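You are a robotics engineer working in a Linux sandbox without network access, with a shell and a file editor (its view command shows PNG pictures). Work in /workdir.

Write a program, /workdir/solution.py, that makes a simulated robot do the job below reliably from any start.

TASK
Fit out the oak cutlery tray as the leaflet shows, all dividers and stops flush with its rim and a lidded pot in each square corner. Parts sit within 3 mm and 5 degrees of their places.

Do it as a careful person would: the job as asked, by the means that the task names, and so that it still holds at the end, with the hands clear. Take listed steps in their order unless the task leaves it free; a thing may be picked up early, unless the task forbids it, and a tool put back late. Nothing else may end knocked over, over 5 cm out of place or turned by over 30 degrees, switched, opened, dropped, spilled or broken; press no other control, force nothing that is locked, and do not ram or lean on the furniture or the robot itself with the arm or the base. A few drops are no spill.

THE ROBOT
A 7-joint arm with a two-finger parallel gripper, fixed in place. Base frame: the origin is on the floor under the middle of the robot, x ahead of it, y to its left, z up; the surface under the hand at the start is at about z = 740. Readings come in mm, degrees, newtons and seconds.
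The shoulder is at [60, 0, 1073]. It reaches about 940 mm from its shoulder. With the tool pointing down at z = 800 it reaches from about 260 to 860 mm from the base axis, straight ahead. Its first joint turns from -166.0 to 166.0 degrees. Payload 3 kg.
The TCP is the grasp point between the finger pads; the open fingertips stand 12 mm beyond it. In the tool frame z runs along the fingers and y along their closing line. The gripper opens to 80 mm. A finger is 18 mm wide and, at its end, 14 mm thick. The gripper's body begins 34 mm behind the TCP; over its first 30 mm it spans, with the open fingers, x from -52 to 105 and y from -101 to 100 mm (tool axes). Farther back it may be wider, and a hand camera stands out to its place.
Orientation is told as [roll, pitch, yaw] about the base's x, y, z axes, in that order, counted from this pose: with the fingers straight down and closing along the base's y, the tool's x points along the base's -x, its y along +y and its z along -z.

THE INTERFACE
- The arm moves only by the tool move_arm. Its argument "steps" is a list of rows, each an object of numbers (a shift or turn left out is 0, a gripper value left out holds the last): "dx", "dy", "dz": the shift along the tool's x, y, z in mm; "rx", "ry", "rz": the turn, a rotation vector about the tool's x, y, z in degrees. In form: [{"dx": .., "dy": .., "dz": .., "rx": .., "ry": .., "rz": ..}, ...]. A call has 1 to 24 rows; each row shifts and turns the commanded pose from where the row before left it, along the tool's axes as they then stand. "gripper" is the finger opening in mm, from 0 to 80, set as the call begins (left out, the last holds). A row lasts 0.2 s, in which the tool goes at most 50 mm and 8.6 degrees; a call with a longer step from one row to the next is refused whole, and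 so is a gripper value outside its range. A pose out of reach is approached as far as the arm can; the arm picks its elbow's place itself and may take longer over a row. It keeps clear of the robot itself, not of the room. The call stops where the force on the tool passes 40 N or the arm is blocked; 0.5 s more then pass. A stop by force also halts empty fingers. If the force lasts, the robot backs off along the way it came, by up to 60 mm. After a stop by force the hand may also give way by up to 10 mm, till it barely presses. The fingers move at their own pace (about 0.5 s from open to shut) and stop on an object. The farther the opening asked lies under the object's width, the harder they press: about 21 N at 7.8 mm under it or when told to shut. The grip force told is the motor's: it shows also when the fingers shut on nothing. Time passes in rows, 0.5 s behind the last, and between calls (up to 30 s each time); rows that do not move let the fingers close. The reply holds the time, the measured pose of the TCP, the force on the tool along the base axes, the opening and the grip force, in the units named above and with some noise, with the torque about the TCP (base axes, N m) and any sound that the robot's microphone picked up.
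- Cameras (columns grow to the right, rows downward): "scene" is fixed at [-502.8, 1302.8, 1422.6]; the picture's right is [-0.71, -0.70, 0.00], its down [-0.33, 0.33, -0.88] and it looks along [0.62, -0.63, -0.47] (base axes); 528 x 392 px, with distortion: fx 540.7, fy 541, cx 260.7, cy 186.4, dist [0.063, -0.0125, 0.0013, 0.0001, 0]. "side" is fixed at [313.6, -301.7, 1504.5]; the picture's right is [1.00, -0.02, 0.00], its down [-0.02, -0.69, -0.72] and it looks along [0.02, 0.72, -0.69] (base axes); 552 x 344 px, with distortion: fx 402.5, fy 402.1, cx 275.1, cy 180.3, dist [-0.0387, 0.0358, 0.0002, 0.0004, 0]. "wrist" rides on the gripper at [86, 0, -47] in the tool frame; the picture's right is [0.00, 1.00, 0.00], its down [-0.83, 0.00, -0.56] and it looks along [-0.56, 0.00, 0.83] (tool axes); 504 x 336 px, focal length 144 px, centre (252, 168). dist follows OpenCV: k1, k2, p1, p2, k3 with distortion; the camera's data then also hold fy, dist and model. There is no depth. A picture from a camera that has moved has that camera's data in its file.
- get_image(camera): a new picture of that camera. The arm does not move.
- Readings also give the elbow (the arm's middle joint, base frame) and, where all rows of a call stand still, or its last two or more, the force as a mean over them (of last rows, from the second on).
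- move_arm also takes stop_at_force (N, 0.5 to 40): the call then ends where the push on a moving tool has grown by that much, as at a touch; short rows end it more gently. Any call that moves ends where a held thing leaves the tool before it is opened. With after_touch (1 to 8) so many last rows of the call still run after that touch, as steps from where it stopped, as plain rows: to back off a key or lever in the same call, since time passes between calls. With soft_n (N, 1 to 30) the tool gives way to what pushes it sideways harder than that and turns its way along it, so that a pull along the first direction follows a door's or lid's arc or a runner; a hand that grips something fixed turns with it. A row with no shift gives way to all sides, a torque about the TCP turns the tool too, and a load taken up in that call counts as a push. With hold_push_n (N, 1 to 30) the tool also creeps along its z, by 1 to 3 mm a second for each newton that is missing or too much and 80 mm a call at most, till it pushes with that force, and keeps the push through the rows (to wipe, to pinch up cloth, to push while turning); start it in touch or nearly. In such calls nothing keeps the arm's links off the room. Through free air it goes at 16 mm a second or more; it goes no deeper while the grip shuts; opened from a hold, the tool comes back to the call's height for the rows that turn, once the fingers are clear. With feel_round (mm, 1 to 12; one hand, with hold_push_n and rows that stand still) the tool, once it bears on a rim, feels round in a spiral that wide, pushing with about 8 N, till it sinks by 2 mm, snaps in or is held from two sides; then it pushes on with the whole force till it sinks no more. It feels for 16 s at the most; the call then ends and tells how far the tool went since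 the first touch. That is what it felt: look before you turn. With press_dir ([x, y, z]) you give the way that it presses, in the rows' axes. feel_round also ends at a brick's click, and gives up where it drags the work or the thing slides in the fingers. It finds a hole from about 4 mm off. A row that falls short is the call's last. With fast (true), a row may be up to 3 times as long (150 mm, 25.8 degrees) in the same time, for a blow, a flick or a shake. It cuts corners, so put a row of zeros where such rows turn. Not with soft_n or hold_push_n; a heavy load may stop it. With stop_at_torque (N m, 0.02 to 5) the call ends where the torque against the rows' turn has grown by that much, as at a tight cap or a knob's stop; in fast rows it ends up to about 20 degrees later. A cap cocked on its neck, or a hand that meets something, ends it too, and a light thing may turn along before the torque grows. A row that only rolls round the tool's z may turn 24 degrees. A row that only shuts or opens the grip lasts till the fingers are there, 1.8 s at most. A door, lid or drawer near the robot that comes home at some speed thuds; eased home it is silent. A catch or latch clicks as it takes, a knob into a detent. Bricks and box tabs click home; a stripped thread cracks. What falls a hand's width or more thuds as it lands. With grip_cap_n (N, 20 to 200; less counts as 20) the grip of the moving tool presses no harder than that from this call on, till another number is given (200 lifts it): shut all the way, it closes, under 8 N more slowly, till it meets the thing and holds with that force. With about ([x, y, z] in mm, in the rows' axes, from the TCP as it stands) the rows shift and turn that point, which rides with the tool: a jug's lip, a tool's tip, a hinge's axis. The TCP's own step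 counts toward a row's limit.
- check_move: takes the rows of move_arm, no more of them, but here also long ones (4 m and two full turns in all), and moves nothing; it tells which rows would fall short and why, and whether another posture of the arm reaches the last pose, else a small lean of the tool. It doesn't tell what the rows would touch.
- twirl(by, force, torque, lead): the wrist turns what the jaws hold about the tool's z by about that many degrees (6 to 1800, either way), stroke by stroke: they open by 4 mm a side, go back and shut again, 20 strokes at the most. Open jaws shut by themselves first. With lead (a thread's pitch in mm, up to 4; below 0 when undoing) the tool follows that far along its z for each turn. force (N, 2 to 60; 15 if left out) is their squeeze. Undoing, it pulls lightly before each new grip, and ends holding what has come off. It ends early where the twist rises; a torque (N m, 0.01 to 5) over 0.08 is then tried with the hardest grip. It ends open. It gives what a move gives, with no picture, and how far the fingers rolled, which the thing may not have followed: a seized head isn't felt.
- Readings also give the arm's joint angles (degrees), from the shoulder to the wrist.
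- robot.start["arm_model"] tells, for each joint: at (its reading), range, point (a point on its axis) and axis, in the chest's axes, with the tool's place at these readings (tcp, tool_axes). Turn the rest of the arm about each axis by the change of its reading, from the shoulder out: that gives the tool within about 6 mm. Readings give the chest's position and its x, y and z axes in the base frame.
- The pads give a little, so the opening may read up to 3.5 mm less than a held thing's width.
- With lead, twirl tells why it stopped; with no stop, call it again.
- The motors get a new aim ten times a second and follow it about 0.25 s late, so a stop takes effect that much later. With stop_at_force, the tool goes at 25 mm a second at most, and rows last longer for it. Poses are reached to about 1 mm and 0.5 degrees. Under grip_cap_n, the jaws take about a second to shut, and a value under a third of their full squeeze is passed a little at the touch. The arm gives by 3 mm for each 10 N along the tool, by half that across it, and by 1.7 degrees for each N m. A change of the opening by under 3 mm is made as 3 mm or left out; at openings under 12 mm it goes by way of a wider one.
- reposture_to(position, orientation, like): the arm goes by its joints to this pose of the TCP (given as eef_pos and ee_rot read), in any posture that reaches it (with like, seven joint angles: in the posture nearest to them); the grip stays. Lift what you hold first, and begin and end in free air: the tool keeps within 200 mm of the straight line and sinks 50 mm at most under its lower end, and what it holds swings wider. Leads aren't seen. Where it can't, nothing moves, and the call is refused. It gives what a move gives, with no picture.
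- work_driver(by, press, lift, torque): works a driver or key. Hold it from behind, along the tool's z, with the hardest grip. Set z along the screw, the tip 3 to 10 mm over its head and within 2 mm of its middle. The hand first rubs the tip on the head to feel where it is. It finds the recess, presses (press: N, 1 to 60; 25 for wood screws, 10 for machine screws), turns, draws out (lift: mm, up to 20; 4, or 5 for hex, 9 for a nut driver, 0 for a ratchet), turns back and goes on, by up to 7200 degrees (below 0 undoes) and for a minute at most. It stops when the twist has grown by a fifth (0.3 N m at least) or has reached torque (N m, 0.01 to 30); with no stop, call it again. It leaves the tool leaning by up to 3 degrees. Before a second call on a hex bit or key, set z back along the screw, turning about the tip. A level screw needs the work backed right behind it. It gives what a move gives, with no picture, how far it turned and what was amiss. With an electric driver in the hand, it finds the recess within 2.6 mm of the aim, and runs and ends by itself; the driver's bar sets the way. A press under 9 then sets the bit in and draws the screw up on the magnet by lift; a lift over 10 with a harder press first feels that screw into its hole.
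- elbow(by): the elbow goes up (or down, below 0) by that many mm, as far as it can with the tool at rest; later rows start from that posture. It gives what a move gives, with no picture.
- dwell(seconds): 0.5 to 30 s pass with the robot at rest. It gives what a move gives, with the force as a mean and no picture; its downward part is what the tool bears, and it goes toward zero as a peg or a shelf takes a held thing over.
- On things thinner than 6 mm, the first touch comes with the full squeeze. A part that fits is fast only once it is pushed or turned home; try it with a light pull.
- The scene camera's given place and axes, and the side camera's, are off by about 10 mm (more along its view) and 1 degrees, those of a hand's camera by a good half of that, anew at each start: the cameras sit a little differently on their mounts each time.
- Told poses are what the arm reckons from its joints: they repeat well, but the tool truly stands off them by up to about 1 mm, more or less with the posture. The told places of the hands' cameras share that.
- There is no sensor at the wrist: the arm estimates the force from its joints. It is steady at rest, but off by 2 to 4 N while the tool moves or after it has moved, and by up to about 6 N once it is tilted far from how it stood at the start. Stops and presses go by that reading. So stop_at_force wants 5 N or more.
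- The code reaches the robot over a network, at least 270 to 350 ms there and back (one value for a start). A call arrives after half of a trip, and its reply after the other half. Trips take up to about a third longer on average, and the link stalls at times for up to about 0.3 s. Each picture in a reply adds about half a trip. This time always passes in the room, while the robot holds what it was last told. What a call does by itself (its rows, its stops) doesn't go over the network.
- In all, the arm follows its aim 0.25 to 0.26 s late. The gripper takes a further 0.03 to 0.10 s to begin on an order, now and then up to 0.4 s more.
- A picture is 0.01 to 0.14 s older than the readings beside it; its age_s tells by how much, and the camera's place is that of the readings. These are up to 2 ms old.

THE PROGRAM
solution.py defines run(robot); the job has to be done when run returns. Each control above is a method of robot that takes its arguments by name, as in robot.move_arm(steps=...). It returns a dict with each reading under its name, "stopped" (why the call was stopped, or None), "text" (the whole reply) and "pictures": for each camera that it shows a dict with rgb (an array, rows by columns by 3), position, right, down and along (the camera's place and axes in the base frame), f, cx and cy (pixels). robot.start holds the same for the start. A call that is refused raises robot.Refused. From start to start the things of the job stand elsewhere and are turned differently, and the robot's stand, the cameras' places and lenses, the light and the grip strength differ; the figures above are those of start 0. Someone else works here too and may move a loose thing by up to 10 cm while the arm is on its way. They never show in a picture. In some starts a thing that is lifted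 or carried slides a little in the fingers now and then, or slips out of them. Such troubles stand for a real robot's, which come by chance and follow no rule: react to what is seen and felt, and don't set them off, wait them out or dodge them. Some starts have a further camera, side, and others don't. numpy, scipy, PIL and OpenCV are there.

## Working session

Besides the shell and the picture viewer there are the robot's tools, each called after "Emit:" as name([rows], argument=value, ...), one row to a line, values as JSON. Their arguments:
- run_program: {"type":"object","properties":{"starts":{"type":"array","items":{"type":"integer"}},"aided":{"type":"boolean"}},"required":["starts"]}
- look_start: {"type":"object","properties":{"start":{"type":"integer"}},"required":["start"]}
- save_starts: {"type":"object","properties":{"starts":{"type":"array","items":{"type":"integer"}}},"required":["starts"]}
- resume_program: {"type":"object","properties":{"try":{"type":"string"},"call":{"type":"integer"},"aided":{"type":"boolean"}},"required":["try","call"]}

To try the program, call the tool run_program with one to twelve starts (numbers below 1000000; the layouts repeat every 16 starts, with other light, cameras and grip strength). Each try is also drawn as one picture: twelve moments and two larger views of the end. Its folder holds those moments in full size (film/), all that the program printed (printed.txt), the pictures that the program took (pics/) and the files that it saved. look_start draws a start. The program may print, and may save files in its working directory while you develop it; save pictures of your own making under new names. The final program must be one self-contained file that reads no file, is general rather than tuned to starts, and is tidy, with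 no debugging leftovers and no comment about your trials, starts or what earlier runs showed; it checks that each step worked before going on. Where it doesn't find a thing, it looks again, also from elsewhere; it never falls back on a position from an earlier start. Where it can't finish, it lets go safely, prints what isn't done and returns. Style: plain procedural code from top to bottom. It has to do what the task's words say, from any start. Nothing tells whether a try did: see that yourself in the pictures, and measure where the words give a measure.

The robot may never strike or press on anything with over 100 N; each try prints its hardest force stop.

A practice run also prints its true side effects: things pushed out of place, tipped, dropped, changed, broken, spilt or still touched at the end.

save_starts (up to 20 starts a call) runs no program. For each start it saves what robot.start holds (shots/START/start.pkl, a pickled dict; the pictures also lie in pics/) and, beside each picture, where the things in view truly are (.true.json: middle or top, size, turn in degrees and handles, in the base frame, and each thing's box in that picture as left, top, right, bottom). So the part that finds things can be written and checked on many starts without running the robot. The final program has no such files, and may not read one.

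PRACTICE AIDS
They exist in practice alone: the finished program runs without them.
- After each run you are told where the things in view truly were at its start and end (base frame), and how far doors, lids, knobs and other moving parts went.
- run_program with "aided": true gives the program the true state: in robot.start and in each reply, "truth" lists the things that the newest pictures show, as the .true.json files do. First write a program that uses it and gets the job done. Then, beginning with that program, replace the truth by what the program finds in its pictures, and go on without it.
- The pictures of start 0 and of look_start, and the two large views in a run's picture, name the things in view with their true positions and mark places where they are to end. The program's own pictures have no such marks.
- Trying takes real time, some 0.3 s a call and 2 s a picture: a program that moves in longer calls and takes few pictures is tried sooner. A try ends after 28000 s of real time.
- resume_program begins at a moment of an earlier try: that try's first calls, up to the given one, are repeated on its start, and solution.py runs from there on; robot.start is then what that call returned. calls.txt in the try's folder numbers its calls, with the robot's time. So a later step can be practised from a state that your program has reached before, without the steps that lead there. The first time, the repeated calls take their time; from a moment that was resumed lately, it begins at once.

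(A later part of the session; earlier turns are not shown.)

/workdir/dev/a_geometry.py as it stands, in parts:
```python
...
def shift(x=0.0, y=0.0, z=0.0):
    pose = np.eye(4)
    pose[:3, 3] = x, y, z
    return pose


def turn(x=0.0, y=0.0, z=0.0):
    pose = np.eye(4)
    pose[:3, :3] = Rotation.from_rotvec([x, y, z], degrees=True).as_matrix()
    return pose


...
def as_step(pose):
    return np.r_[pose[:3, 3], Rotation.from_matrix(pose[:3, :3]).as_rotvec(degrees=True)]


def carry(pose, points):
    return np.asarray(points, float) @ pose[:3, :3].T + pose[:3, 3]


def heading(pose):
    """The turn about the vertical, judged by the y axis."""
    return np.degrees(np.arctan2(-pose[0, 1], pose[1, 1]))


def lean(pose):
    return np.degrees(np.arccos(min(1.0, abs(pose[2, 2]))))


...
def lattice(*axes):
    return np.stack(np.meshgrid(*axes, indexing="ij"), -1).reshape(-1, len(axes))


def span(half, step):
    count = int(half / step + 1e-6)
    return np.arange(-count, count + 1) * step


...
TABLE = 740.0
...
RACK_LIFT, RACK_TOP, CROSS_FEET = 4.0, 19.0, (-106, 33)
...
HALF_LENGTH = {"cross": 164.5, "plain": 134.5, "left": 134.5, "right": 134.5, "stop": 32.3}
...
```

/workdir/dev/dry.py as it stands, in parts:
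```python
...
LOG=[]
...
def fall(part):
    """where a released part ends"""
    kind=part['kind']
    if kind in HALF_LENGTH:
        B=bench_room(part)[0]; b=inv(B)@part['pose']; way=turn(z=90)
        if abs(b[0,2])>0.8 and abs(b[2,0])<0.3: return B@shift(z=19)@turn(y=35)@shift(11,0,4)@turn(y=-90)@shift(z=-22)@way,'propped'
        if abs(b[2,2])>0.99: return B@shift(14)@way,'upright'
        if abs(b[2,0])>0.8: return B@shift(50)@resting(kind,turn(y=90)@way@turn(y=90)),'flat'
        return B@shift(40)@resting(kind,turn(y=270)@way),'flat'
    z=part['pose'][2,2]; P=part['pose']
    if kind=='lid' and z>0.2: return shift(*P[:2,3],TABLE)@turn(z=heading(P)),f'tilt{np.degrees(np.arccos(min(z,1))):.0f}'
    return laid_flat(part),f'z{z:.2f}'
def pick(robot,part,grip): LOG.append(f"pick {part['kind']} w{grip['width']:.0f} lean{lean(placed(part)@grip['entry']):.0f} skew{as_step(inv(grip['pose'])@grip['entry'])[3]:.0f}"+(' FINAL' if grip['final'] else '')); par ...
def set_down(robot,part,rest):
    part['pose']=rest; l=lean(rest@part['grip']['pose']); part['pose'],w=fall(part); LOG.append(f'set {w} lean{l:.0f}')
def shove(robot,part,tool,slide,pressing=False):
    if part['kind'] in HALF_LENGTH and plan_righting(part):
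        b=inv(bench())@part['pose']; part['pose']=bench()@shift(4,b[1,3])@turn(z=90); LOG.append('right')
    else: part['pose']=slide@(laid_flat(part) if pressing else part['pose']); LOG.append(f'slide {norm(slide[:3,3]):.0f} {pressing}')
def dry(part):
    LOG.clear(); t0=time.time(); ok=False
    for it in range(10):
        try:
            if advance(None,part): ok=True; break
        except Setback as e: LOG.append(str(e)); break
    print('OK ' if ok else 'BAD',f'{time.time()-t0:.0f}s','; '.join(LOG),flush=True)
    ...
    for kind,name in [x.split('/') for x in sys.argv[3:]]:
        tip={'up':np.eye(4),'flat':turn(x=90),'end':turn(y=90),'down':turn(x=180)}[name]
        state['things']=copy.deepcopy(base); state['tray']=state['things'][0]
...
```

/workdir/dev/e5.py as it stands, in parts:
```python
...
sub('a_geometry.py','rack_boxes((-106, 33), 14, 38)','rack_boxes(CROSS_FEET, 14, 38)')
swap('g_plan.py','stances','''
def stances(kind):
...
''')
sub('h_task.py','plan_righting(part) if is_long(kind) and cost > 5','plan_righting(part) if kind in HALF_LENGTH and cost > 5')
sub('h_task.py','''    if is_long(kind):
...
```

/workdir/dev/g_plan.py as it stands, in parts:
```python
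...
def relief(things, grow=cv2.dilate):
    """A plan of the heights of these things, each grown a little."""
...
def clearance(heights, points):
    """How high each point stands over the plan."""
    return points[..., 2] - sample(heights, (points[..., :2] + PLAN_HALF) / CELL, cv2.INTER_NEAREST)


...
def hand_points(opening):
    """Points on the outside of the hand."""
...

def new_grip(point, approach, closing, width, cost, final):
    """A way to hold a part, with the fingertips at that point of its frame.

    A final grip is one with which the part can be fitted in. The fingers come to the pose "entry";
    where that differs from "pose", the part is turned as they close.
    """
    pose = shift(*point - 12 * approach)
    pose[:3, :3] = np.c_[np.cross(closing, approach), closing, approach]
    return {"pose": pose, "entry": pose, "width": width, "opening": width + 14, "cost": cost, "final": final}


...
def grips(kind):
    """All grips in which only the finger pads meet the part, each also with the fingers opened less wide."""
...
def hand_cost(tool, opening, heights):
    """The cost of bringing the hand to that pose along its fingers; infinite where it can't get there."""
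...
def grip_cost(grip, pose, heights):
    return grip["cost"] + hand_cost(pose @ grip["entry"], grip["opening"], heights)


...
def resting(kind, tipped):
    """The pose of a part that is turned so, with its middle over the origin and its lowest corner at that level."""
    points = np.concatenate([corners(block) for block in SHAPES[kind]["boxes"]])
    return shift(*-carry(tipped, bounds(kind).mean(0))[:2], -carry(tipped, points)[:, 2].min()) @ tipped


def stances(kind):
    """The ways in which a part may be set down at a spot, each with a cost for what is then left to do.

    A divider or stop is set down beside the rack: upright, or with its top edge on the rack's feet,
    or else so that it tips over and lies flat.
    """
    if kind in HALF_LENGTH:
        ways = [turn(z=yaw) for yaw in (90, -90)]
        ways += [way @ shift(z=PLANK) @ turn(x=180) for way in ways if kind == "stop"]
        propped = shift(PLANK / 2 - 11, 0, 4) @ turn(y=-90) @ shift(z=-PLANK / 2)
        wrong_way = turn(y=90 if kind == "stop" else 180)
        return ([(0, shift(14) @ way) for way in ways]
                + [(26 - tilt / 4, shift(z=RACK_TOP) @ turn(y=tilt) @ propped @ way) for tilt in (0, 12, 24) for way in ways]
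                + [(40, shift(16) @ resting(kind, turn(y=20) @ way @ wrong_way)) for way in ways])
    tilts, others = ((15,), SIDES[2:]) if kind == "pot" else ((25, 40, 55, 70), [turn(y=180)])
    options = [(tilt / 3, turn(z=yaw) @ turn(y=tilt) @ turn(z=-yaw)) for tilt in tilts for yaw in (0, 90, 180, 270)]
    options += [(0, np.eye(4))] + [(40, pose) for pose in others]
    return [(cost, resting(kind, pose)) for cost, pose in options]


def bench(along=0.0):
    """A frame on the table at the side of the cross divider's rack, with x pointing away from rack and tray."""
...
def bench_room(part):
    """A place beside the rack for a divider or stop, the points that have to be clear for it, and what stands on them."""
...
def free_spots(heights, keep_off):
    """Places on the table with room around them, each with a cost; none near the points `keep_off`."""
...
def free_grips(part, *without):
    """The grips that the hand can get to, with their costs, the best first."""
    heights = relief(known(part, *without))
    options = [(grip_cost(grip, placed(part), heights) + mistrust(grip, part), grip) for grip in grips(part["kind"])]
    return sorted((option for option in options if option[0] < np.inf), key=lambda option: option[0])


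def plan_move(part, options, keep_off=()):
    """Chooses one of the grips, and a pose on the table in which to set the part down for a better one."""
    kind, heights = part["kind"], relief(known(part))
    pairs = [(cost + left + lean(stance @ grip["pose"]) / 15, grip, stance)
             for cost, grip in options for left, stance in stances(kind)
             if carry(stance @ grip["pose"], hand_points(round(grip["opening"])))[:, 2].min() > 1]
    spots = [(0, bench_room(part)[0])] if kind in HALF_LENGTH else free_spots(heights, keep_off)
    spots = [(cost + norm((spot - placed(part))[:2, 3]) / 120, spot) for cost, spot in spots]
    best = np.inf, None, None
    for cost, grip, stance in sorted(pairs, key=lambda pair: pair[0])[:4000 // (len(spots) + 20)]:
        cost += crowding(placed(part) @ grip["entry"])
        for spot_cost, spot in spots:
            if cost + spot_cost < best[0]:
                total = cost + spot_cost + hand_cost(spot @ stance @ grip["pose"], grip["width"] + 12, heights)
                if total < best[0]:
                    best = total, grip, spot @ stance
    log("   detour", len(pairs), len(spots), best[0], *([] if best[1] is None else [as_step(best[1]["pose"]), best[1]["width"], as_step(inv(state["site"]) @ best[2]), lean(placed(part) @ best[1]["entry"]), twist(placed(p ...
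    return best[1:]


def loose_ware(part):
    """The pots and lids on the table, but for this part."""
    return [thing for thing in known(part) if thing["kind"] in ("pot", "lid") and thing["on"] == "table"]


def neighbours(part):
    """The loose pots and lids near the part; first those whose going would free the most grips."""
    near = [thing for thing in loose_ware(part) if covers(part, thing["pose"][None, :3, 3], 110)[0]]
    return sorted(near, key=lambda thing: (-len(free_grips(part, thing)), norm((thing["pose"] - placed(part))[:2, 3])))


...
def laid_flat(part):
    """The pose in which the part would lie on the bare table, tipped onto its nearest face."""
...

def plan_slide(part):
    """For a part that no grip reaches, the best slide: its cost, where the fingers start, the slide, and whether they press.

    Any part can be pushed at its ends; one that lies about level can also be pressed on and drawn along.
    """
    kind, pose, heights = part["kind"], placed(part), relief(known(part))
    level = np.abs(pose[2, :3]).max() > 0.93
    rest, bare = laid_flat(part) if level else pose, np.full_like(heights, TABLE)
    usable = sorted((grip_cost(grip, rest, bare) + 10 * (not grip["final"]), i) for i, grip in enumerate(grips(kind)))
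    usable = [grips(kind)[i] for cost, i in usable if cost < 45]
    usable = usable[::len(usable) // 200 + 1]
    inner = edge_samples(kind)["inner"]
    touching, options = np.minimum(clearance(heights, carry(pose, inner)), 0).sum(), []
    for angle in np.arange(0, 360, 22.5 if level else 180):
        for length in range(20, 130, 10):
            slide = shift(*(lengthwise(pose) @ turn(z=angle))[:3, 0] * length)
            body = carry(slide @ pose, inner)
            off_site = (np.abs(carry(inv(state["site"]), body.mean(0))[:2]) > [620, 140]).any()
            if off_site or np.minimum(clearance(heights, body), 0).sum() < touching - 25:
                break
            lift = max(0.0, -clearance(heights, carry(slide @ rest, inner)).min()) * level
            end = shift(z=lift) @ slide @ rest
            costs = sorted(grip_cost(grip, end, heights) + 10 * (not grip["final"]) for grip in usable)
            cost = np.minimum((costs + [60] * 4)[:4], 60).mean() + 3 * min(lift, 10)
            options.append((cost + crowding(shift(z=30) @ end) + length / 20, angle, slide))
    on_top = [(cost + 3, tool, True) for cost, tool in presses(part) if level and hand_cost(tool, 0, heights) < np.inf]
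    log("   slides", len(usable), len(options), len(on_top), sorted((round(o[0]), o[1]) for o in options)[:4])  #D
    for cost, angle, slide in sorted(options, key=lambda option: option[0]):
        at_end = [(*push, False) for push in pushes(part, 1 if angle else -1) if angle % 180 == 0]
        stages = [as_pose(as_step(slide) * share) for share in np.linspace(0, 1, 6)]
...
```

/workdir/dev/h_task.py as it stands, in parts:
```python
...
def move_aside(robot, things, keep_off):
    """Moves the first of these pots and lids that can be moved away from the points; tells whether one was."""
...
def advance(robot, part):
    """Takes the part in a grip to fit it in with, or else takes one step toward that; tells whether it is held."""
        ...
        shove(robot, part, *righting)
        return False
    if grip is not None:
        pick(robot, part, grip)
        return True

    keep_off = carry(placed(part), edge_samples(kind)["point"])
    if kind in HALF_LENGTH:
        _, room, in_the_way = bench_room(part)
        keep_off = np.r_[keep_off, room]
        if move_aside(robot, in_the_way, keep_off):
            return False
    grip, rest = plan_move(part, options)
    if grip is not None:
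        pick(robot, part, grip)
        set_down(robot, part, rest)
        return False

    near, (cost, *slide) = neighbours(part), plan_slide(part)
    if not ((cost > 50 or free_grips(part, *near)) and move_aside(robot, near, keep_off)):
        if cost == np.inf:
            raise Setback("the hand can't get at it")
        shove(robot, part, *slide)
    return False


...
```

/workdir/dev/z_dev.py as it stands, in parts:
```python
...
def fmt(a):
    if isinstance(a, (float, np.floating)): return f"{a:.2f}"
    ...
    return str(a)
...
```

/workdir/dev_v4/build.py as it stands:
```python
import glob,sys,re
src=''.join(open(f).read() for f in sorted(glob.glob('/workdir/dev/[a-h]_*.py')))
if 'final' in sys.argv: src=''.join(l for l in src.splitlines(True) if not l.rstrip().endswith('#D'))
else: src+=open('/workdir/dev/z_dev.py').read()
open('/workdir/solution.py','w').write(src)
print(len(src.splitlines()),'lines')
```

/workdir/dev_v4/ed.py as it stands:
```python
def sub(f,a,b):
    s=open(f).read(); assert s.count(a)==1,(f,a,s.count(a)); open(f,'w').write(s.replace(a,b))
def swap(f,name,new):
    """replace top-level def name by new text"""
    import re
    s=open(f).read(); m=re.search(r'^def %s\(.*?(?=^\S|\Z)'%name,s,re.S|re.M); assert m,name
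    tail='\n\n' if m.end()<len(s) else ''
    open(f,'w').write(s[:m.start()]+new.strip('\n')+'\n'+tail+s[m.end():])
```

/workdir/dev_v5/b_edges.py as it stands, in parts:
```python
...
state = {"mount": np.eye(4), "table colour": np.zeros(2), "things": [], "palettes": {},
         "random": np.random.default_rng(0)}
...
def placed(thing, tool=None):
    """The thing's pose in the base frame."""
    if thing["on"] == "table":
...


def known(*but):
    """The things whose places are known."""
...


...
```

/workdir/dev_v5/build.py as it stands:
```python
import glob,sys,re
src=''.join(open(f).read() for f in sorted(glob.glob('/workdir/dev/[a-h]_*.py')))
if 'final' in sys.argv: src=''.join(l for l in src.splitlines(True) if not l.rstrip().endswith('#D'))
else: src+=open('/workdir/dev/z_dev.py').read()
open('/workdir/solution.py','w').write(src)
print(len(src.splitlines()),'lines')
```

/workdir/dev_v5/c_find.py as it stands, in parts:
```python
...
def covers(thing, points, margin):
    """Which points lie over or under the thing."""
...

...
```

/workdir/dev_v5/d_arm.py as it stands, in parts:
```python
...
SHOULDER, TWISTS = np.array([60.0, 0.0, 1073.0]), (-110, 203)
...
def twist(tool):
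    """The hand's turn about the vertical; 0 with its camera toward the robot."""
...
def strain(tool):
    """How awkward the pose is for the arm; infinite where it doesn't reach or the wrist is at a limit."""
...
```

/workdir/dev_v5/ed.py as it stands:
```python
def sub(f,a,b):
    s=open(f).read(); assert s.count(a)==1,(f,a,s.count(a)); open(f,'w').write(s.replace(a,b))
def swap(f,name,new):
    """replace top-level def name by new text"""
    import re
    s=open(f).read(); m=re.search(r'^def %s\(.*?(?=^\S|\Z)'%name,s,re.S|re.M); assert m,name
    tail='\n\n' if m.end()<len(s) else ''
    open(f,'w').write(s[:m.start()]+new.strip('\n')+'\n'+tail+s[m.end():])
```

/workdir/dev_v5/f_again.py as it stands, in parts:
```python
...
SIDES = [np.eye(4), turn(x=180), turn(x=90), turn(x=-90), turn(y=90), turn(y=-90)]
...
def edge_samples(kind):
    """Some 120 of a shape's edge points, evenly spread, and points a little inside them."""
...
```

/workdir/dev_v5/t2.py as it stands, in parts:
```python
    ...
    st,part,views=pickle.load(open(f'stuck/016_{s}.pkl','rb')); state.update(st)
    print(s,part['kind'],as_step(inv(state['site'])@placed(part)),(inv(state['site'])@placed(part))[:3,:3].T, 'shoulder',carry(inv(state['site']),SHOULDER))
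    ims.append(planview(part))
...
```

```bash
cd /workdir/dev; cat > e6.py <<'EOF'
from ed import *
sub('g_plan.py','''    tilts, others = ((15,), SIDES[2:]) if kind == "pot" else ((25, 40, 55, 70), [turn(y=180)])
    options = [(tilt / 3, turn(z=yaw) @ turn(y=tilt) @ turn(z=-yaw)) for tilt in tilts for yaw in (0, 90, 180, 270)]
    options += [(0, np.eye(4))] + [(40, pose) for pose in others]
    return [(cost, resting(kind, pose)) for cost, pose in options]
''','''    tilts = (15, 90) if kind == "pot" else (25, 40, 55, 70, 80, 145)
    tipped = [(tilt / 3 + 10 * (tilt >= 90), turn(z=yaw) @ turn(y=tilt) @ turn(z=-yaw))
              for tilt in tilts for yaw in (0, 90, 180, 270)]
    return [(cost, resting(kind, pose)) for cost, pose in [(0, np.eye(4))] + tipped]
''')
sub('dry.py',"    return laid_flat(part),f'z{z:.2f}'","    if kind=='lid' and z>0.1: return shift(*P[:2,3],TABLE)@turn(z=heading(P)),'tilt80'\n    if kind=='lid': return P,f'z{z:.2f}'\n    return laid_flat(part),f'z{z:.2f}'")
sub('dry.py',"'down':turn(x=180)}","'down':turn(x=180),'over':turn(x=146)}")
EOF
python3 e6.py; export OMP_NUM_THREADS=1; (timeout 500 python3 dry.py 1 020_start20:0,020_start34:0 lid/down lid/over lid/over lid/down pot/flat pot/down > o1.txt 2>&1 &) ; timeout 500 python3 dry.py 1 020_start20:0 stop/flat stop/flat stop/flat stop/flat stop/flat stop/flat stop/flat stop/flat stop/end stop/end > o2.txt 2>&1; sleep 20; cut -c1-330 o1.txt o2.txt
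```

```text
020_start20 lid down [486. -45.  26.] OK  2s pick lid w56 lean15 skew0; set z-0.82 lean20; pick lid w56 lean5 skew0; set z-0.82 lean5; pick lid w56 lean10 skew0; set tilt80 lean55; pick lid w13 lean0 skew0 FINAL
020_start20 lid over [64. 67. 32.] OK  2s pick lid w56 lean4 skew0; set z-0.82 lean5; pick lid w56 lean10 skew0; set z-0.82 lean10; pick lid w56 lean10 skew0; set tilt80 lean55; pick lid w13 lean0 skew0 FINAL
020_start20 lid over [ -6. -57.  32.] OK  2s pick lid w56 lean4 skew0; set z-0.82 lean5; pick lid w56 lean5 skew0; set z-0.82 lean5; pick lid w56 lean10 skew0; set tilt80 lean55; pick lid w13 lean0 skew0 FINAL
020_start20 lid down [38. -4. 33.] OK  2s pick lid w56 lean15 skew0; set z-0.82 lean20; pick lid w56 lean5 skew0; set z-0.82 lean5; pick lid w56 lean10 skew0; set tilt80 lean55; pick lid w13 lean0 skew0 FINAL
020_start20 pot flat [ 41. -54.  34.] OK  1s pick pot w56 lean15 skew0; set z0.97 lean60; pick pot w56 lean0 skew0 FINAL
020_start20 pot down [370.  27.  56.] OK  2s pick pot w56 lean30 skew0; set z0.00 lean60; pick pot w56 lean0 skew0; set z0.00 lean0; pick pot w56 lean30 skew0; set z0.97 lean45; pick pot w56 lean0 skew0 FINAL
020_start34 lid down [-108.   34.   32.] OK  2s pick lid w56 lean0 skew0; set z-0.82 lean35; pick lid w56 lean10 skew0; set tilt80 lean55; pick lid w13 lean0 skew0 FINAL
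020_start34 lid over [254. -54.  26.] BAD 6s pick pot w56 lean0 skew0 FINAL; set z1.00 lean0; pick lid w56 lean4 skew0; set z-0.82 lean5; pick lid w56 lean5 skew0; set z-0.82 lean5; pick lid w56 lean5 skew0; set z-0.82 lean5; pick lid w56 lean5 skew0; set z-0.82 lean5; pick lid w56 lean5 skew0; set z-0.82 lean5; pick lid w56 lea
020_start34 lid over [-44.  74.  32.] BAD 1s the hand can't get at it
020_start34 lid down [377. -74.  26.] OK  2s pick lid w56 lean0 skew0; set z-0.82 lean35; pick lid w56 lean5 skew0; set z-0.82 lean5; pick lid w56 lean25 skew0; set tilt70 lean50; pick lid w13 lean0 skew0 FINAL
020_start34 pot flat [422.  63.  28.] OK  1s pick pot w56 lean0 skew0; set z0.00 lean0; pick pot w56 lean30 skew0; set z1.00 lean60; pick pot w56 lean0 skew0 FINAL
020_start34 pot down [-6. 33. 62.] OK  1s pick pot w56 lean30 skew0; set z0.00 lean60; pick pot w56 lean30 skew0; set z0.97 lean45; pick pot w56 lean0 skew0 FINAL
020_start20 stop flat [475. -65.   4.] OK  1s pick stop w44 lean0 skew0; set propped lean12; right; pick stop w8 lean0 skew0 FINAL
020_start20 stop flat [50. 62. 10.] OK  2s pick stop w44 lean0 skew0; set propped lean12; right; pick stop w8 lean0 skew0 FINAL
020_start20 stop flat [  8. -57.  10.] OK  1s pick stop w44 lean0 skew0; set propped lean12; right; pick stop w8 lean0 skew0 FINAL
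020_start20 stop flat [41. 18. 10.] OK  1s pick stop w44 lean0 skew0; set propped lean12; right; pick stop w8 lean0 skew0 FINAL
020_start20 stop flat [ 40. -60.  10.] BAD 13s slide 20 True; slide 20 True; slide 20 True; slide 20 True; slide 20 True; slide 20 True; slide 20 True; slide 20 True; slide 20 True; slide 20 True
020_start20 stop flat [-91.  47.  10.] OK  1s pick stop w44 lean0 skew0; set propped lean0; right; pick stop w8 lean0 skew0 FINAL
020_start20 stop flat [-31.  68.  10.] OK  1s pick stop w44 lean0 skew0; set propped lean12; right; pick stop w8 lean0 skew0 FINAL
020_start20 stop flat [423.  69.   4.] BAD 22s pick lid w13 lean15 skew0; set tilt0 lean15; pick pot w56 lean0 skew0 FINAL; set z1.00 lean0; slide 20 True; slide 20 True; slide 20 True; slide 20 True; slide 20 True; slide 20 True; slide 20 True; slide 20 True
020_start20 stop end [-13.  54.  38.] OK  5s pick stop w8 lean0 skew0; set flat lean20; slide 70 True; pick stop w44 lean0 skew0; set propped lean12; right; pick stop w8 lean0 skew0 FINAL
020_start20 stop end [518. -86.  32.] OK  4s pick stop w8 lean0 skew0; set flat lean20; slide 70 True; pick stop w44 lean0 skew0; set propped lean12; right; pick stop w8 lean0 skew0 FINAL
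```

```bash
cd /workdir/dev; cat > t9.py <<'EOF'
src=open('dry.py').read()
exec(src.replace("dry(part)\n","CASES.append(copy.deepcopy((state['things'],[t is part for t in state['things']].index(True)))); print()\n").replace("LOG=[]","LOG=[];CASES=[]") )
def log(*a): print(*[fmt(x) for x in a])
for k in (4,7):
    things,i=CASES[k]; state['things']=things; state['tray']=things[0]; part=things[i]
    print(k,as_step(inv(state['site'])@part['pose']), 'shoulder',carry(inv(state['site']),SHOULDER))
    opts=free_grips(part); print(len(opts),[(round(c),g['width'],round(lean(placed(part)@g['entry'])),round(twist(placed(part)@g['entry']))) for c,g in opts[:10]])
    B=bench_room(part); print('bench',as_step(inv(state['site'])@B[0]),len(B[2]))
    print(plan_move(part,opts)[0] is None)
    H=relief(known(part))
    for cost,grip in opts[:4]:
        print([ (left,round(twist(B[0]@st@grip['pose'])),round(hand_cost(B[0]@st@grip['pose'],grip['width']+12,H),1),round(strain(B[0]@st@grip['pose']),1)) for left,st in stances('stop') if carry(st @ grip["pose"], hand_points(round(grip["opening"])))[:, 2].min() > 1])
    for t in things:
        if t['on']=='table': print('   ',t['kind'],as_step(inv(state['site'])@t['pose'])[[0,1,2,5]].round())
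EOF
export OMP_NUM_THREADS=1; timeout 500 python3 t9.py 1 020_start20:0 stop/flat stop/flat stop/flat stop/flat stop/flat stop/flat stop/flat stop/flat 2>&1 | tail -60 | cut -c1-400
```

```text
020_start20 stop flat [475. -65.   4.] 
020_start20 stop flat [50. 62. 10.] 
020_start20 stop flat [  8. -57.  10.] 
020_start20 stop flat [41. 18. 10.] 
020_start20 stop flat [ 40. -60.  10.] 
020_start20 stop flat [-91.  47.  10.] 
020_start20 stop flat [-31.  68.  10.] 
020_start20 stop flat [423.  69.   4.] 
4 [ 39.65 -59.84  10.    89.71  -8.5   -8.5 ] shoulder [  58.23 -662.96  333.  ]
4 [(10, np.float64(64.6), 0, -13), (11, np.float64(64.6), 0, 167), (13, np.float64(64.6), 0, -13), (14, np.float64(64.6), 0, 167)]
bench [243.85 -89.17   0.     0.     0.     0.02] 0
   detour 24 1 inf
True
[(26.0, -71, inf, np.float64(1.0)), (26.0, 109, inf, np.float64(0.8)), (23.0, -71, inf, np.float64(0.8)), (23.0, 109, inf, np.float64(1.0)), (20.0, -71, inf, np.float64(0.7)), (20.0, 109, inf, np.float64(1.1))]
[(26.0, 109, inf, np.float64(0.8)), (26.0, -71, inf, np.float64(1.0)), (23.0, 109, inf, np.float64(1.0)), (23.0, -71, inf, np.float64(0.8)), (20.0, 109, inf, np.float64(1.1)), (20.0, -71, inf, np.float64(0.7))]
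[(26.0, -71, inf, np.float64(1.0)), (26.0, 109, inf, np.float64(0.8)), (23.0, -71, inf, np.float64(0.8)), (23.0, 109, inf, np.float64(1.0)), (20.0, -71, inf, np.float64(0.7)), (20.0, 109, inf, np.float64(1.1))]
[(26.0, 109, inf, np.float64(0.8)), (26.0, -71, inf, np.float64(1.0)), (23.0, 109, inf, np.float64(1.0)), (23.0, -71, inf, np.float64(0.8)), (20.0, 109, inf, np.float64(1.1)), (20.0, -71, inf, np.float64(0.7))]
    tray [ 0.  0.  0. -0.]
    left [-319.  -13.    5.   90.]
    right [-272.  -13.    5.   90.]
    plain [-365.  -13.    5.   90.]
    plain [-225.  -13.    4.   90.]
    pot [329.  61.   0.  22.]
    pot [304. 163.   0.   0.]
    stop [ 40. -60.  10.  -9.]
    stop [ 300. -135.    4.   -0.]
    lid [464.  24.   0.   1.]
    lid [404. -73.   1.  13.]
    cross rack [225.  17.   0.  90.]
    plain rack [-319.  -13.    0.   90.]
    plain rack [-272.  -13.    0.   90.]
    plain rack [-365.  -13.    0.   90.]
    plain rack [-225.  -13.    0.   90.]
    stop rack [ 395. -135.    0.    0.]
    stop rack [ 300. -135.    0.   -0.]
7 [423.2   68.71   4.    10.79 121.99 121.99] shoulder [  58.23 -662.96  333.  ]
0 []
bench [243.85 -89.17   0.     0.     0.     0.02] 0
   detour 0 1 inf
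True
    tray [ 0.  0.  0. -0.]
    left [-319.  -13.    5.   90.]
    right [-272.  -13.    5.   90.]
    plain [-365.  -13.    5.   90.]
    plain [-225.  -13.    4.   90.]
    pot [329.  61.   0.  22.]
    pot [304. 163.   0.   0.]
    stop [423.  69.   4. 122.]
    stop [ 300. -135.    4.   -0.]
    lid [464.  24.   0.   1.]
    lid [404. -73.   1.  13.]
    cross rack [225.  17.   0.  90.]
    plain rack [-319.  -13.    0.   90.]
    plain rack [-272.  -13.    0.   90.]
    plain rack [-365.  -13.    0.   90.]
    plain rack [-225.  -13.    0.   90.]
    stop rack [ 395. -135.    0.    0.]
    stop rack [ 300. -135.    0.   -0.]
```

```bash
cd /workdir/dev; cat > e7.py <<'EOF'
from ed import *
swap('g_plan.py','bench_room','''
def bench_places(part):
    """The places beside the rack for a divider or stop, the freest first.

    Each comes with the points that have to be clear for it, and the pots and lids that stand on them.
    """
    places = []
    for along in {"cross": (26,), "stop": CROSS_FEET[::-1]}.get(part["kind"], (4,)):
        points = carry(bench(along), lattice(range(6, 66, 5), span(max(56, HALF_LENGTH[part["kind"]] + 4), 4), [0]))
        in_the_way = [thing for thing in loose_ware(part) if clearance(relief([thing]), points).min() < -1]
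        places.append((bench(along), points, in_the_way))
    return sorted(places, key=lambda place: len(place[2]))
''')
sub('g_plan.py','''    spots = [(0, bench_room(part)[0])] if kind in HALF_LENGTH else free_spots(heights, keep_off)
''','''    if kind in HALF_LENGTH:
        spots = [(0, spot) for spot, _, in_the_way in bench_places(part) if not in_the_way]
    else:
        spots = free_spots(heights, keep_off)
''')
sub('g_plan.py','def plan_slide(part):\n    """For a part that no grip reaches, the best slide:','def plan_slide(part, useless):\n    """For a part that only useless grips reach, the best slide:')
sub('g_plan.py','''    usable = [grips(kind)[i] for cost, i in usable if cost < 45]
''','''    usable = [grips(kind)[i] for cost, i in usable if cost < 45 and not any(grips(kind)[i] is grip for grip in useless)]
''')
sub('h_task.py','''        _, room, in_the_way = bench_room(part)
        keep_off = np.r_[keep_off, room]
        if move_aside(robot, in_the_way, keep_off):
            return False
    grip, rest = plan_move(part, options)
    if grip is not None:
        pick(robot, part, grip)
        set_down(robot, part, rest)
        return False

    near, (cost, *slide) = neighbours(part), plan_slide(part)
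    if not ((cost > 50 or free_grips(part, *near)) and move_aside(robot, near, keep_off)):
''','''        places = bench_places(part)
        keep_off = np.concatenate([keep_off] + [room for _, room, _ in places])
        if move_aside(robot, places[0][2], keep_off):
            return False
    grip, rest = plan_move(part, options)
    if grip is not None:
        pick(robot, part, grip)
        set_down(robot, part, rest)
        return False

    near, (cost, *slide) = neighbours(part), plan_slide(part, [grip for _, grip in options])
    if not ((cost > 50 or len(free_grips(part, *near)) > len(options)) and move_aside(robot, near, keep_off)):
''')
sub('dry.py',"B=bench_room(part)[0]; b=","B=min((p[0] for p in bench_places(part)),key=lambda B:norm((B-part['pose'])[:2,3])); b=")
EOF
python3 e7.py; export OMP_NUM_THREADS=1; S="stop/flat stop/flat stop/flat stop/flat stop/flat stop/flat stop/flat stop/flat stop/flat stop/flat stop/flat stop/flat stop/end stop/end"; (timeout 400 python3 dry.py 2 020_start34:0,020_start36:0 $S > o1.txt 2>&1 &) ; timeout 400 python3 dry.py 1 020_start20:0,020_start37:0 $S > o2.txt 2>&1; sleep 10; cat o1.txt o2.txt | sed 's/pick stop w44 lean[0-9]* skew[-0-9]*; set propped lean[0-9]*; right; pick stop w8 lean0 skew0 FINAL/STD/' | cut -c1-260
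```

```text
020_start34 stop flat [ 46. -40.  10.] OK  2s pick pot w56 lean0 skew0 FINAL; set z1.00 lean0; STD
020_start34 stop flat [-67.  21.  10.] OK  2s pick pot w56 lean0 skew0 FINAL; set z1.00 lean0; STD
020_start34 stop flat [ 94. -88.  10.] OK  2s pick pot w56 lean0 skew0 FINAL; set z1.00 lean0; STD
020_start34 stop flat [407.  16.   4.] OK  2s pick pot w56 lean0 skew0 FINAL; set z1.00 lean0; STD
020_start34 stop flat [426.  -8.   4.] OK  2s pick pot w56 lean0 skew0 FINAL; set z1.00 lean0; STD
020_start34 stop flat [56. 10. 10.] OK  2s pick pot w56 lean0 skew0 FINAL; set z1.00 lean0; STD
020_start34 stop flat [-22. -94.  10.] OK  2s pick pot w56 lean0 skew0 FINAL; set z1.00 lean0; STD
020_start34 stop flat [-85. -34.  10.] OK  2s pick pot w56 lean0 skew0 FINAL; set z1.00 lean0; STD
020_start34 stop flat [488. -22.   4.] OK  17s slide 60 True; slide 20 True; slide 20 True; pick pot w56 lean0 skew0 FINAL; set z1.00 lean0; STD
020_start34 stop flat [-134.  -41.   10.] OK  2s pick pot w56 lean0 skew0 FINAL; set z1.00 lean0; STD
020_start34 stop flat [-30. -21.  10.] OK  2s pick pot w56 lean0 skew0 FINAL; set z1.00 lean0; STD
020_start34 stop flat [ -7. -21.  10.] OK  2s pick pot w56 lean0 skew0 FINAL; set z1.00 lean0; STD
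020_start34 stop end [449. 109.  32.] OK  6s pick pot w56 lean0 skew0 FINAL; set z1.00 lean0; pick stop w8 lean0 skew0; set flat lean20; slide 70 True; STD
020_start34 stop end [-76. -44.  38.] OK  5s pick pot w56 lean0 skew0 FINAL; set z1.00 lean0; pick stop w8 lean0 skew0; set flat lean20; slide 70 True; STD
020_start36 stop flat [129.  -5.  10.] OK  1s pick stop w65 lean0 skew0; set propped lean24; right; pick stop w8 lean0 skew0 FINAL
020_start36 stop flat [423.  17.   4.] OK  4s pick lid w13 lean15 skew0; set tilt0 lean15; STD
020_start36 stop flat [513. -93.   4.] OK  1s pick stop w65 lean0 skew0; set propped lean24; right; pick stop w8 lean0 skew0 FINAL
020_start36 stop flat [-17. -80.  10.] OK  1s pick stop w65 lean0 skew0; set propped lean24; right; pick stop w8 lean0 skew0 FINAL
020_start36 stop flat [499. -75.   4.] OK  1s STD
020_start36 stop flat [80. 66. 10.] OK  1s STD
020_start36 stop flat [-38. -46.  10.] OK  1s pick stop w65 lean0 skew0; set propped lean24; right; pick stop w8 lean0 skew0 FINAL
020_start36 stop flat [480. -57.   4.] OK  1s STD
020_start36 stop flat [ 490. -105.    4.] OK  1s STD
020_start36 stop flat [315.  17.   4.] OK  5s pick pot w56 lean0 skew0 FINAL; set z1.00 lean0; pick stop w65 lean0 skew0; set propped lean24; right; pick stop w8 lean0 skew0 FINAL
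020_start36 stop flat [ 516. -111.    4.] OK  1s pick stop w65 lean0 skew0; set propped lean24; right; pick stop w8 lean0 skew0 FINAL
020_start36 stop flat [319. -43.   4.] OK  3s slide 30 True; STD
020_start20 stop flat [475. -65.   4.] OK  1s STD
020_start20 stop flat [50. 62. 10.] OK  1s STD
020_start20 stop flat [  8. -57.  10.] OK  1s STD
020_start20 stop flat [41. 18. 10.] OK  1s STD
020_start20 stop flat [ 40. -60.  10.] BAD 13s slide 20 True; slide 20 True; slide 20 True; slide 20 True; slide 20 True; slide 20 True; slide 20 True; slide 20 True; slide 20 True; slide 20 True
020_start20 stop flat [-91.  47.  10.] OK  1s STD
020_start20 stop flat [-31.  68.  10.] OK  2s STD
020_start20 stop flat [423.  69.   4.] BAD 22s pick lid w13 lean15 skew0; set tilt0 lean15; pick pot w56 lean0 skew0 FINAL; set z1.00 lean0; slide 20 True; slide 20 True; slide 20 True; slide 20 True; slide 20 True; slide 20 True; slide 20 True; slide 20 True
020_start20 stop flat [15. 41. 10.] OK  1s STD
020_start20 stop flat [ 493. -106.    4.] OK  1s STD
020_start20 stop flat [423.  81.   4.] OK  13s pick lid w13 lean15 skew0; set tilt0 lean15; pick pot w56 lean0 skew0 FINAL; set z1.00 lean0; slide 20 True; slide 20 True; STD
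020_start20 stop flat [-7. 70. 10.] OK  1s STD
020_start20 stop end [-31. -50.  38.] OK  4s pick stop w8 lean0 skew0; set flat lean20; slide 70 True; STD
020_start20 stop end [331. -90.  32.] OK  4s pick stop w8 lean0 skew0; set flat lean20; slide 70 True; STD
Traceback (most recent call last):
  File "/workdir/dev/dry.py", line 37, in <module>
    lost,views,V=snap(run,int(k)); state['views']=survey_views(run,V)
                 ~~~~^^^^^^^^^^^^
  File "<string>", line 77, in snap
IndexError: list index out of range
```

```bash
cd /workdir/dev; cat > t9.py <<'EOF'
src=open('dry.py').read()
exec(src.replace("dry(part)\n","CASES.append(copy.deepcopy((state['things'],[t is part for t in state['things']].index(True))))\n").replace("LOG=[]","LOG=[];CASES=[]") )
print()
def log(*a): print(*[fmt(x) for x in a])
for k in map(int,os.environ['K'].split()):
    things,i=CASES[k]; state['things']=things; state['tray']=things[0]; part=things[i]
    for it in range(5):
        LOG.clear(); print(k,as_step(inv(state['site'])@part['pose']))
        r=advance(None,part); print(LOG)
        if r: break
    for t in things:
        if t['on']=='table' and t['kind'] in('pot','lid','stop'): print('   ',t['kind'],as_step(inv(state['site'])@t['pose'])[[0,1,2,5]].round())
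EOF
export OMP_NUM_THREADS=1; K="4 7" timeout 500 python3 t9.py 1 020_start20:0 stop/flat stop/flat stop/flat stop/flat stop/flat stop/flat stop/flat stop/flat 2>&1 | tail -70 | cut -c1-200
```

```text
4 [ 39.65 -59.84  10.    89.71  -8.5   -8.5 ]
plan stop 4 []
   detour 24 1 inf
   slides 12 103 74 [[78 0.00] [78 0.00] [78 0.00] [78 22.50]]
['slide 20 True']
4 [ 59.29 -63.59   4.    89.71  -8.5   -8.5 ]
plan stop 0 []
   detour 0 1 inf
   slides 16 91 67 [[78 0.00] [78 0.00] [78 0.00] [78 22.50]]
['slide 20 True']
4 [ 78.94 -67.35   4.    89.71  -8.5   -8.5 ]
plan stop 0 []
   detour 0 1 inf
   slides 16 77 63 [[78 0.00] [78 0.00] [78 0.00] [78 22.50]]
['slide 20 True']
4 [ 98.58 -71.11   4.    89.71  -8.5   -8.5 ]
plan stop 0 []
   detour 0 1 inf
   slides 16 65 62 [[78 0.00] [78 22.50] [78 45.00] [78 45.00]]
['slide 20 True']
4 [118.23 -74.86   4.    89.71  -8.5   -8.5 ]
plan stop 0 []
   detour 0 1 inf
   slides 16 48 47 [[78 90.00] [78 90.00] [78 90.00] [78 112.50]]
['slide 20 True']
    pot [329.  61.   0.  22.]
    pot [304. 163.   0.   0.]
    stop [122. -55.   4.  -9.]
    stop [ 300. -135.    4.   -0.]
    lid [464.  24.   0.   1.]
    lid [404. -73.   1.  13.]
7 [423.2   68.71   4.    10.79 121.99 121.99]
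plan stop 0 []
   detour 0 1 inf
   slides 0 57 0 [[61 0.00] [61 22.50] [61 180.00] [61 202.50]]
   detour 172 120 6.00 [-1.28 -1.28 27.42 -63.50 153.31 8.36] 13.00 [520.00 -100.00 0.00 0.00 0.00 30.05] 14.90 -13.04 15.00 24.47
make room lid
['pick lid w13 lean15 skew0', 'set tilt0 lean15']
7 [423.2   68.71   4.    10.79 121.99 121.99]
plan stop 0 []
   detour 0 1 inf
   slides 0 104 0 [[61 0.00] [61 22.50] [61 45.00] [61 67.50]]
   detour 316 24 15.56 [0.00 0.00 52.00 127.28 -127.28 0.00] 56.00 [-450.00 -120.00 0.00 0.00 0.00 75.05] 0.17 42.57 0.00 31.94
make room pot
['pick pot w56 lean0 skew0 FINAL', 'set z1.00 lean0']
7 [423.2   68.71   4.    10.79 121.99 121.99]
plan stop 0 []
   detour 0 2 inf
   slides 0 133 1 [[61 0.00] [61 22.50] [61 45.00] [61 67.50]]
   detour 46 0 inf
['slide 20 True']
7 [403.51  72.22   4.    10.79 121.99 121.99]
plan stop 0 []
   detour 0 2 inf
   slides 0 127 1 [[61 0.00] [61 22.50] [61 45.00] [61 67.50]]
   detour 46 0 inf
['slide 20 True']
7 [383.97  67.93   4.    10.79 121.99 121.99]
plan stop 0 []
   detour 0 2 inf
   slides 0 130 2 [[61 0.00] [61 22.50] [61 45.00] [61 67.50]]
   detour 46 0 inf
   detour 896 0 inf
['slide 20 True']
    pot [-450. -120.    0.   75.]
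    pot [304. 163.   0.   0.]
    stop [364.  71.   4. 122.]
    stop [ 300. -135.    4.   -0.]
    lid [ 520. -100.    0.   30.]
    lid [404. -73.   1.  13.]
```

```bash
cd /workdir/dev; cat > t10.py <<'EOF'
exec(open('t9.py').read().split("for k in map")[0])
things,i=CASES[4]; state['things']=things; state['tray']=things[0]; part=things[i]
H=relief(known(part))
print([ (t['kind'],t['on']) for t in things])
for g in grips('stop'):
    T=placed(part)@g['entry']
    if lean(T)<5 and g['width']<50 and T[2,2]<0:
        pts=carry(T,hand_points(round(g['opening']))); c=clearance(H,pts); j=c.argmin()
        if c.min()>-8: print(g['width'],g['opening'],round(twist(T)),strain(T),c.min(),hand_points(round(g['opening']))[j],carry(inv(state['site']),pts[j]))
EOF
export OMP_NUM_THREADS=1; timeout 500 python3 t10.py 1 020_start20:0 stop/flat stop/flat stop/flat stop/flat stop/flat  2>&1 | tail -30 | cut -c1-250
```

```text
020_start20 stop flat [475. -65.   4.] 020_start20 stop flat [50. 62. 10.] 020_start20 stop flat [  8. -57.  10.] 020_start20 stop flat [41. 18. 10.] 020_start20 stop flat [ 40. -60.  10.] 
[('tray', 'table'), ('left', 'table'), ('right', 'table'), ('plain', 'table'), ('plain', 'table'), ('pot', 'table'), ('pot', 'table'), ('stop', 'table'), ('stop', 'table'), ('lid', 'table'), ('lid', 'table'), ('cross rack', 'table'), ('plain rack', '
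```

```bash
cd /workdir/dev; sed -i 's/print(\[ (t.*$/print();print(part["pose"])/; s/if c.min()>-8: print/print/' t10.py; export OMP_NUM_THREADS=1; timeout 500 python3 t10.py 1 020_start20:0 stop/flat stop/flat stop/flat stop/flat stop/flat  2>&1 | tail -30 | cut -c1-250
```

```text
44.0 58.0 79 0.49063527689492475 -51.0 [ 0. 43. 12.] [  49.05 -127.81   -1.  ]
44.0 58.0 79 0.49063527689492475 -49.0 [ 0. 43. 12.] [  49.05 -127.81    1.  ]
44.0 58.0 79 0.49063527689492475 -42.5 [ 0. 43. 12.] [  49.05 -127.81    7.5 ]
44.0 58.0 -103 1.836996302169275 -31.0 [-11. -50.  -8.] [  36.93 -132.62   19.  ]
44.0 58.0 -103 1.8369963021692783 -29.0 [-11. -50.  -8.] [  36.93 -132.62   21.  ]
44.0 58.0 -103 1.8369963021692783 -22.5 [-11. -50.  -8.] [  36.93 -132.62   27.5 ]
44.0 58.0 -105 2.067019372021695 -31.0 [-11. -50.  -8.] [  15.32 -128.49   19.  ]
44.0 58.0 -105 2.067019372021695 -29.0 [-11. -50.  -8.] [  15.32 -128.49   21.  ]
44.0 58.0 -105 2.067019372021695 -22.5 [-11. -50.  -8.] [  15.32 -128.49   27.5 ]
44.0 58.0 -101 1.603011954155834 -51.0 [ -9. -43.  12.] [  57.89 -129.5    -1.  ]
44.0 58.0 -101 1.603011954155831 -49.0 [ -9. -43.  12.] [  57.89 -129.5     1.  ]
44.0 58.0 -101 1.603011954155831 -42.5 [ -9. -43.  12.] [  57.89 -129.5     7.5 ]
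44.0 51.0 77 0.4693639725300662 -31.0 [-3.67 46.5  -8.  ] [  23.18 -126.43   19.  ]
44.0 51.0 77 0.4693639725300662 -29.0 [-3.67 46.5  -8.  ] [  23.18 -126.43   21.  ]
44.0 51.0 77 0.4693639725300662 -22.5 [-3.67 46.5  -8.  ] [  23.18 -126.43   27.5 ]
44.0 51.0 75 0.44845278436166436 -21.0 [-12.   54.5 -18. ] [  -8.12 -128.59   29.  ]
44.0 51.0 75 0.4484527843616647 -19.0 [-12.   54.5 -18. ] [  -8.12 -128.59   31.  ]
44.0 51.0 75 0.44845278436166436 -12.5 [-12.   54.5 -18. ] [  -8.12 -128.59   37.5 ]
44.0 51.0 79 0.49063527689492475 -31.0 [-11.   46.5  -8. ] [  37.59 -129.18   19.  ]
44.0 51.0 79 0.49063527689492475 -29.0 [-11.   46.5  -8. ] [  37.59 -129.18   21.  ]
44.0 51.0 79 0.49063527689492475 -22.5 [-11.   46.5  -8. ] [  37.59 -129.18   27.5 ]
44.0 51.0 -103 1.836996302169275 -31.0 [-11.  -46.5  -8. ] [  37.59 -129.18   19.  ]
44.0 51.0 -103 1.8369963021692783 -29.0 [-11.  -46.5  -8. ] [  37.59 -129.18   21.  ]
44.0 51.0 -103 1.8369963021692783 -22.5 [-11.  -46.5  -8. ] [  37.59 -129.18   27.5 ]
44.0 51.0 -105 2.067019372021695 -21.0 [-12.  -54.5 -18. ] [  15.46 -133.09   29.  ]
44.0 51.0 -105 2.067019372021695 -19.0 [-12.  -54.5 -18. ] [  15.46 -133.09   31.  ]
44.0 51.0 -105 2.067019372021695 -12.5 [-12.  -54.5 -18. ] [  15.46 -133.09   37.5 ]
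44.0 51.0 -101 1.603011954155834 -31.0 [-11.  -46.5  -8. ] [  59.2  -133.31   19.  ]
44.0 51.0 -101 1.603011954155831 -29.0 [-11.  -46.5  -8. ] [  59.2  -133.31   21.  ]
44.0 51.0 -101 1.603011954155831 -22.5 [-11.  -46.5  -8. ] [  59.2  -133.31   27.5 ]
```

```bash
cd /workdir/dev; cat > e8.py <<'EOF'
from ed import *
sub('g_plan.py','''    rest, bare = laid_flat(part) if level else pose, np.full_like(heights, TABLE)
    usable = sorted((grip_cost(grip, rest, bare) + 10 * (not grip["final"]), i) for i, grip in enumerate(grips(kind)))
    usable = [grips(kind)[i] for cost, i in usable if cost < 45 and not any(grips(kind)[i] is grip for grip in useless)]
    usable = usable[::len(usable) // 200 + 1]
    inner = edge_samples(kind)["inner"]
''','''    rest, inner = laid_flat(part) if level else pose, edge_samples(kind)["inner"]
    usable = [grip for grip in grips(kind)
              if lowest(rest @ grip["entry"], grip["opening"]) > TABLE + 1 and not any(grip is other for other in useless)]
    usable = sorted(usable, key=lambda grip: grip["cost"] + lean(rest @ grip["entry"]) / 15)[::len(usable) // 200 + 1]
''')
sub('g_plan.py','''            lift = max(0.0, -clearance(heights, carry(slide @ rest, inner)).min()) * level
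''','''            lying = carry(slide @ rest, inner)
            lift = (lying[:, 2].min() - TABLE - clearance(heights, lying).min()) * level
''')
sub('g_plan.py','''             if carry(stance @ grip["pose"], hand_points(round(grip["opening"])))[:, 2].min() > 1]''','''             if lowest(stance @ grip["pose"], grip["opening"]) > 1]''')
sub('g_plan.py','''def new_grip(''','''def lowest(tool, opening):
    return carry(tool, hand_points(round(opening)))[:, 2].min()


def new_grip(''')
sub('dry.py',"part['pose']=slide@(laid_flat(part) if pressing else part['pose']);","part['pose']=slide@(laid_flat(part) if pressing else part['pose']); part['pose']=shift(z=6*covers(state['tray'],part['pose'][None,:3,3],-5)[0]*pressing)@part['pose'];")
EOF
python3 e8.py; export OMP_NUM_THREADS=1; S="stop/flat stop/flat stop/flat stop/flat stop/flat stop/flat stop/flat stop/flat stop/flat stop/flat stop/flat stop/flat"; (timeout 400 python3 dry.py 3 020_start34:0,020_start36:0 lid/up lid/up lid/up lid/over lid/over pot/flat pot/flat pot/up pot/up plain/flat plain/flat > o1.txt 2>&1 &) ; timeout 400 python3 dry.py 1 020_start20:0,021_start45:0 $S > o2.txt 2>&1; sleep 20; cat o1.txt o2.txt | sed 's/pick stop w[46][45] lean[0-9]* skew[-0-9]*; set propped lean[0-9]*; right; pick stop w8 lean0 skew0 FINAL/STD/' | cut -c1-260
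```

```text
020_start34 lid up [-93. -63.   6.] OK  0s pick lid w13 lean0 skew0 FINAL
020_start34 lid up [-74. -26.   6.] OK  0s pick lid w13 lean0 skew0 FINAL
020_start34 lid up [447.  20.   0.] OK  0s pick lid w13 lean0 skew0 FINAL
020_start34 lid over [57. 57. 32.] OK  1s pick lid w56 lean4 skew0; set z-0.82 lean5; pick lid w56 lean10 skew0; set tilt80 lean55; pick lid w13 lean0 skew0 FINAL
020_start34 lid over [ 3. 75. 32.] OK  2s pick lid w56 lean19 skew0; set z-0.82 lean20; pick lid w56 lean5 skew0; set z-0.82 lean5; pick lid w56 lean40 skew0; set tilt80 lean25; pick lid w13 lean0 skew0 FINAL
020_start34 pot flat [416. -53.  28.] OK  1s pick pot w56 lean30 skew0; set z1.00 lean60; pick pot w56 lean0 skew0 FINAL
020_start34 pot flat [-79.  40.  34.] OK  1s pick pot w56 lean30 skew0; set z1.00 lean60; pick pot w56 lean0 skew0 FINAL
020_start34 pot up [434. -54.   0.] OK  0s pick pot w56 lean0 skew0 FINAL
020_start34 pot up [118.  27.   6.] OK  0s pick pot w56 lean0 skew0 FINAL
020_start34 plain flat [67. 11. 10.] OK  7s pick pot w56 lean0 skew0 FINAL; set z1.00 lean0; pick lid w13 lean0 skew0 FINAL; set tilt0 lean0; pick plain w44 lean0 skew0; set propped lean12; right; pick plain w8 lean0 skew0 FINAL
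020_start20 stop flat [475. -65.   4.] OK  1s STD
020_start20 stop flat [50. 62. 10.] OK  1s STD
020_start20 stop flat [  8. -57.  10.] OK  1s STD
020_start20 stop flat [41. 18. 10.] OK  1s STD
020_start20 stop flat [ 40. -60.  10.] OK  3s slide 20 True; STD
020_start20 stop flat [-91.  47.  10.] OK  1s STD
020_start20 stop flat [-31.  68.  10.] OK  1s STD
020_start20 stop flat [423.  69.   4.] OK  8s pick lid w13 lean15 skew0; set tilt0 lean15; pick pot w56 lean0 skew0 FINAL; set z1.00 lean0; slide 80 True; STD
020_start20 stop flat [15. 41. 10.] OK  1s STD
020_start20 stop flat [ 493. -106.    4.] OK  1s STD
020_start20 stop flat [423.  81.   4.] OK  8s pick lid w13 lean15 skew0; set tilt0 lean15; pick pot w56 lean0 skew0 FINAL; set z1.00 lean0; slide 80 True; STD
020_start20 stop flat [-7. 70. 10.] OK  1s STD
021_start45 stop flat [327.  17.   4.] OK  1s STD
021_start45 stop flat [452.  40.   4.] OK  7s pick pot w56 lean0 skew0 FINAL; set z1.00 lean0; pick pot w56 lean0 skew0 FINAL; set z1.00 lean0; STD
021_start45 stop flat [495. -63.   4.] OK  1s STD
021_start45 stop flat [370.  42.   4.] OK  5s pick pot w56 lean0 skew0 FINAL; set z1.00 lean0; STD
021_start45 stop flat [347.  19.   4.] OK  4s pick pot w56 lean0 skew0 FINAL; set z1.00 lean0; STD
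021_start45 stop flat [475. -30.   4.] OK  4s pick pot w56 lean0 skew0 FINAL; set z1.00 lean0; STD
021_start45 stop flat [330.  -8.   4.] OK  5s pick pot w56 lean0 skew0 FINAL; set z1.00 lean0; STD
021_start45 stop flat [537. -44.   4.] OK  1s STD
021_start45 stop flat [383. -10.   4.] OK  4s pick pot w56 lean0 skew0 FINAL; set z1.00 lean0; STD
021_start45 stop flat [281.  47.   4.] OK  1s STD
021_start45 stop flat [402.  88.   4.] OK  5s pick pot w56 lean0 skew0 FINAL; set z1.00 lean0; STD
021_start45 stop flat [280.  58.   4.] OK  2s STD
```

```bash
cd /workdir/dev; pkill -f dry.py; sed -i 's/^DROP = .*/DROP = {"stop": 0.8, "pot": 0.6, "lid": 0.6}/' z_dev.py; python3 build.py; python3 -m pyflakes ../solution.py 2>/dev/null | head
```

```text
1882 lines
```

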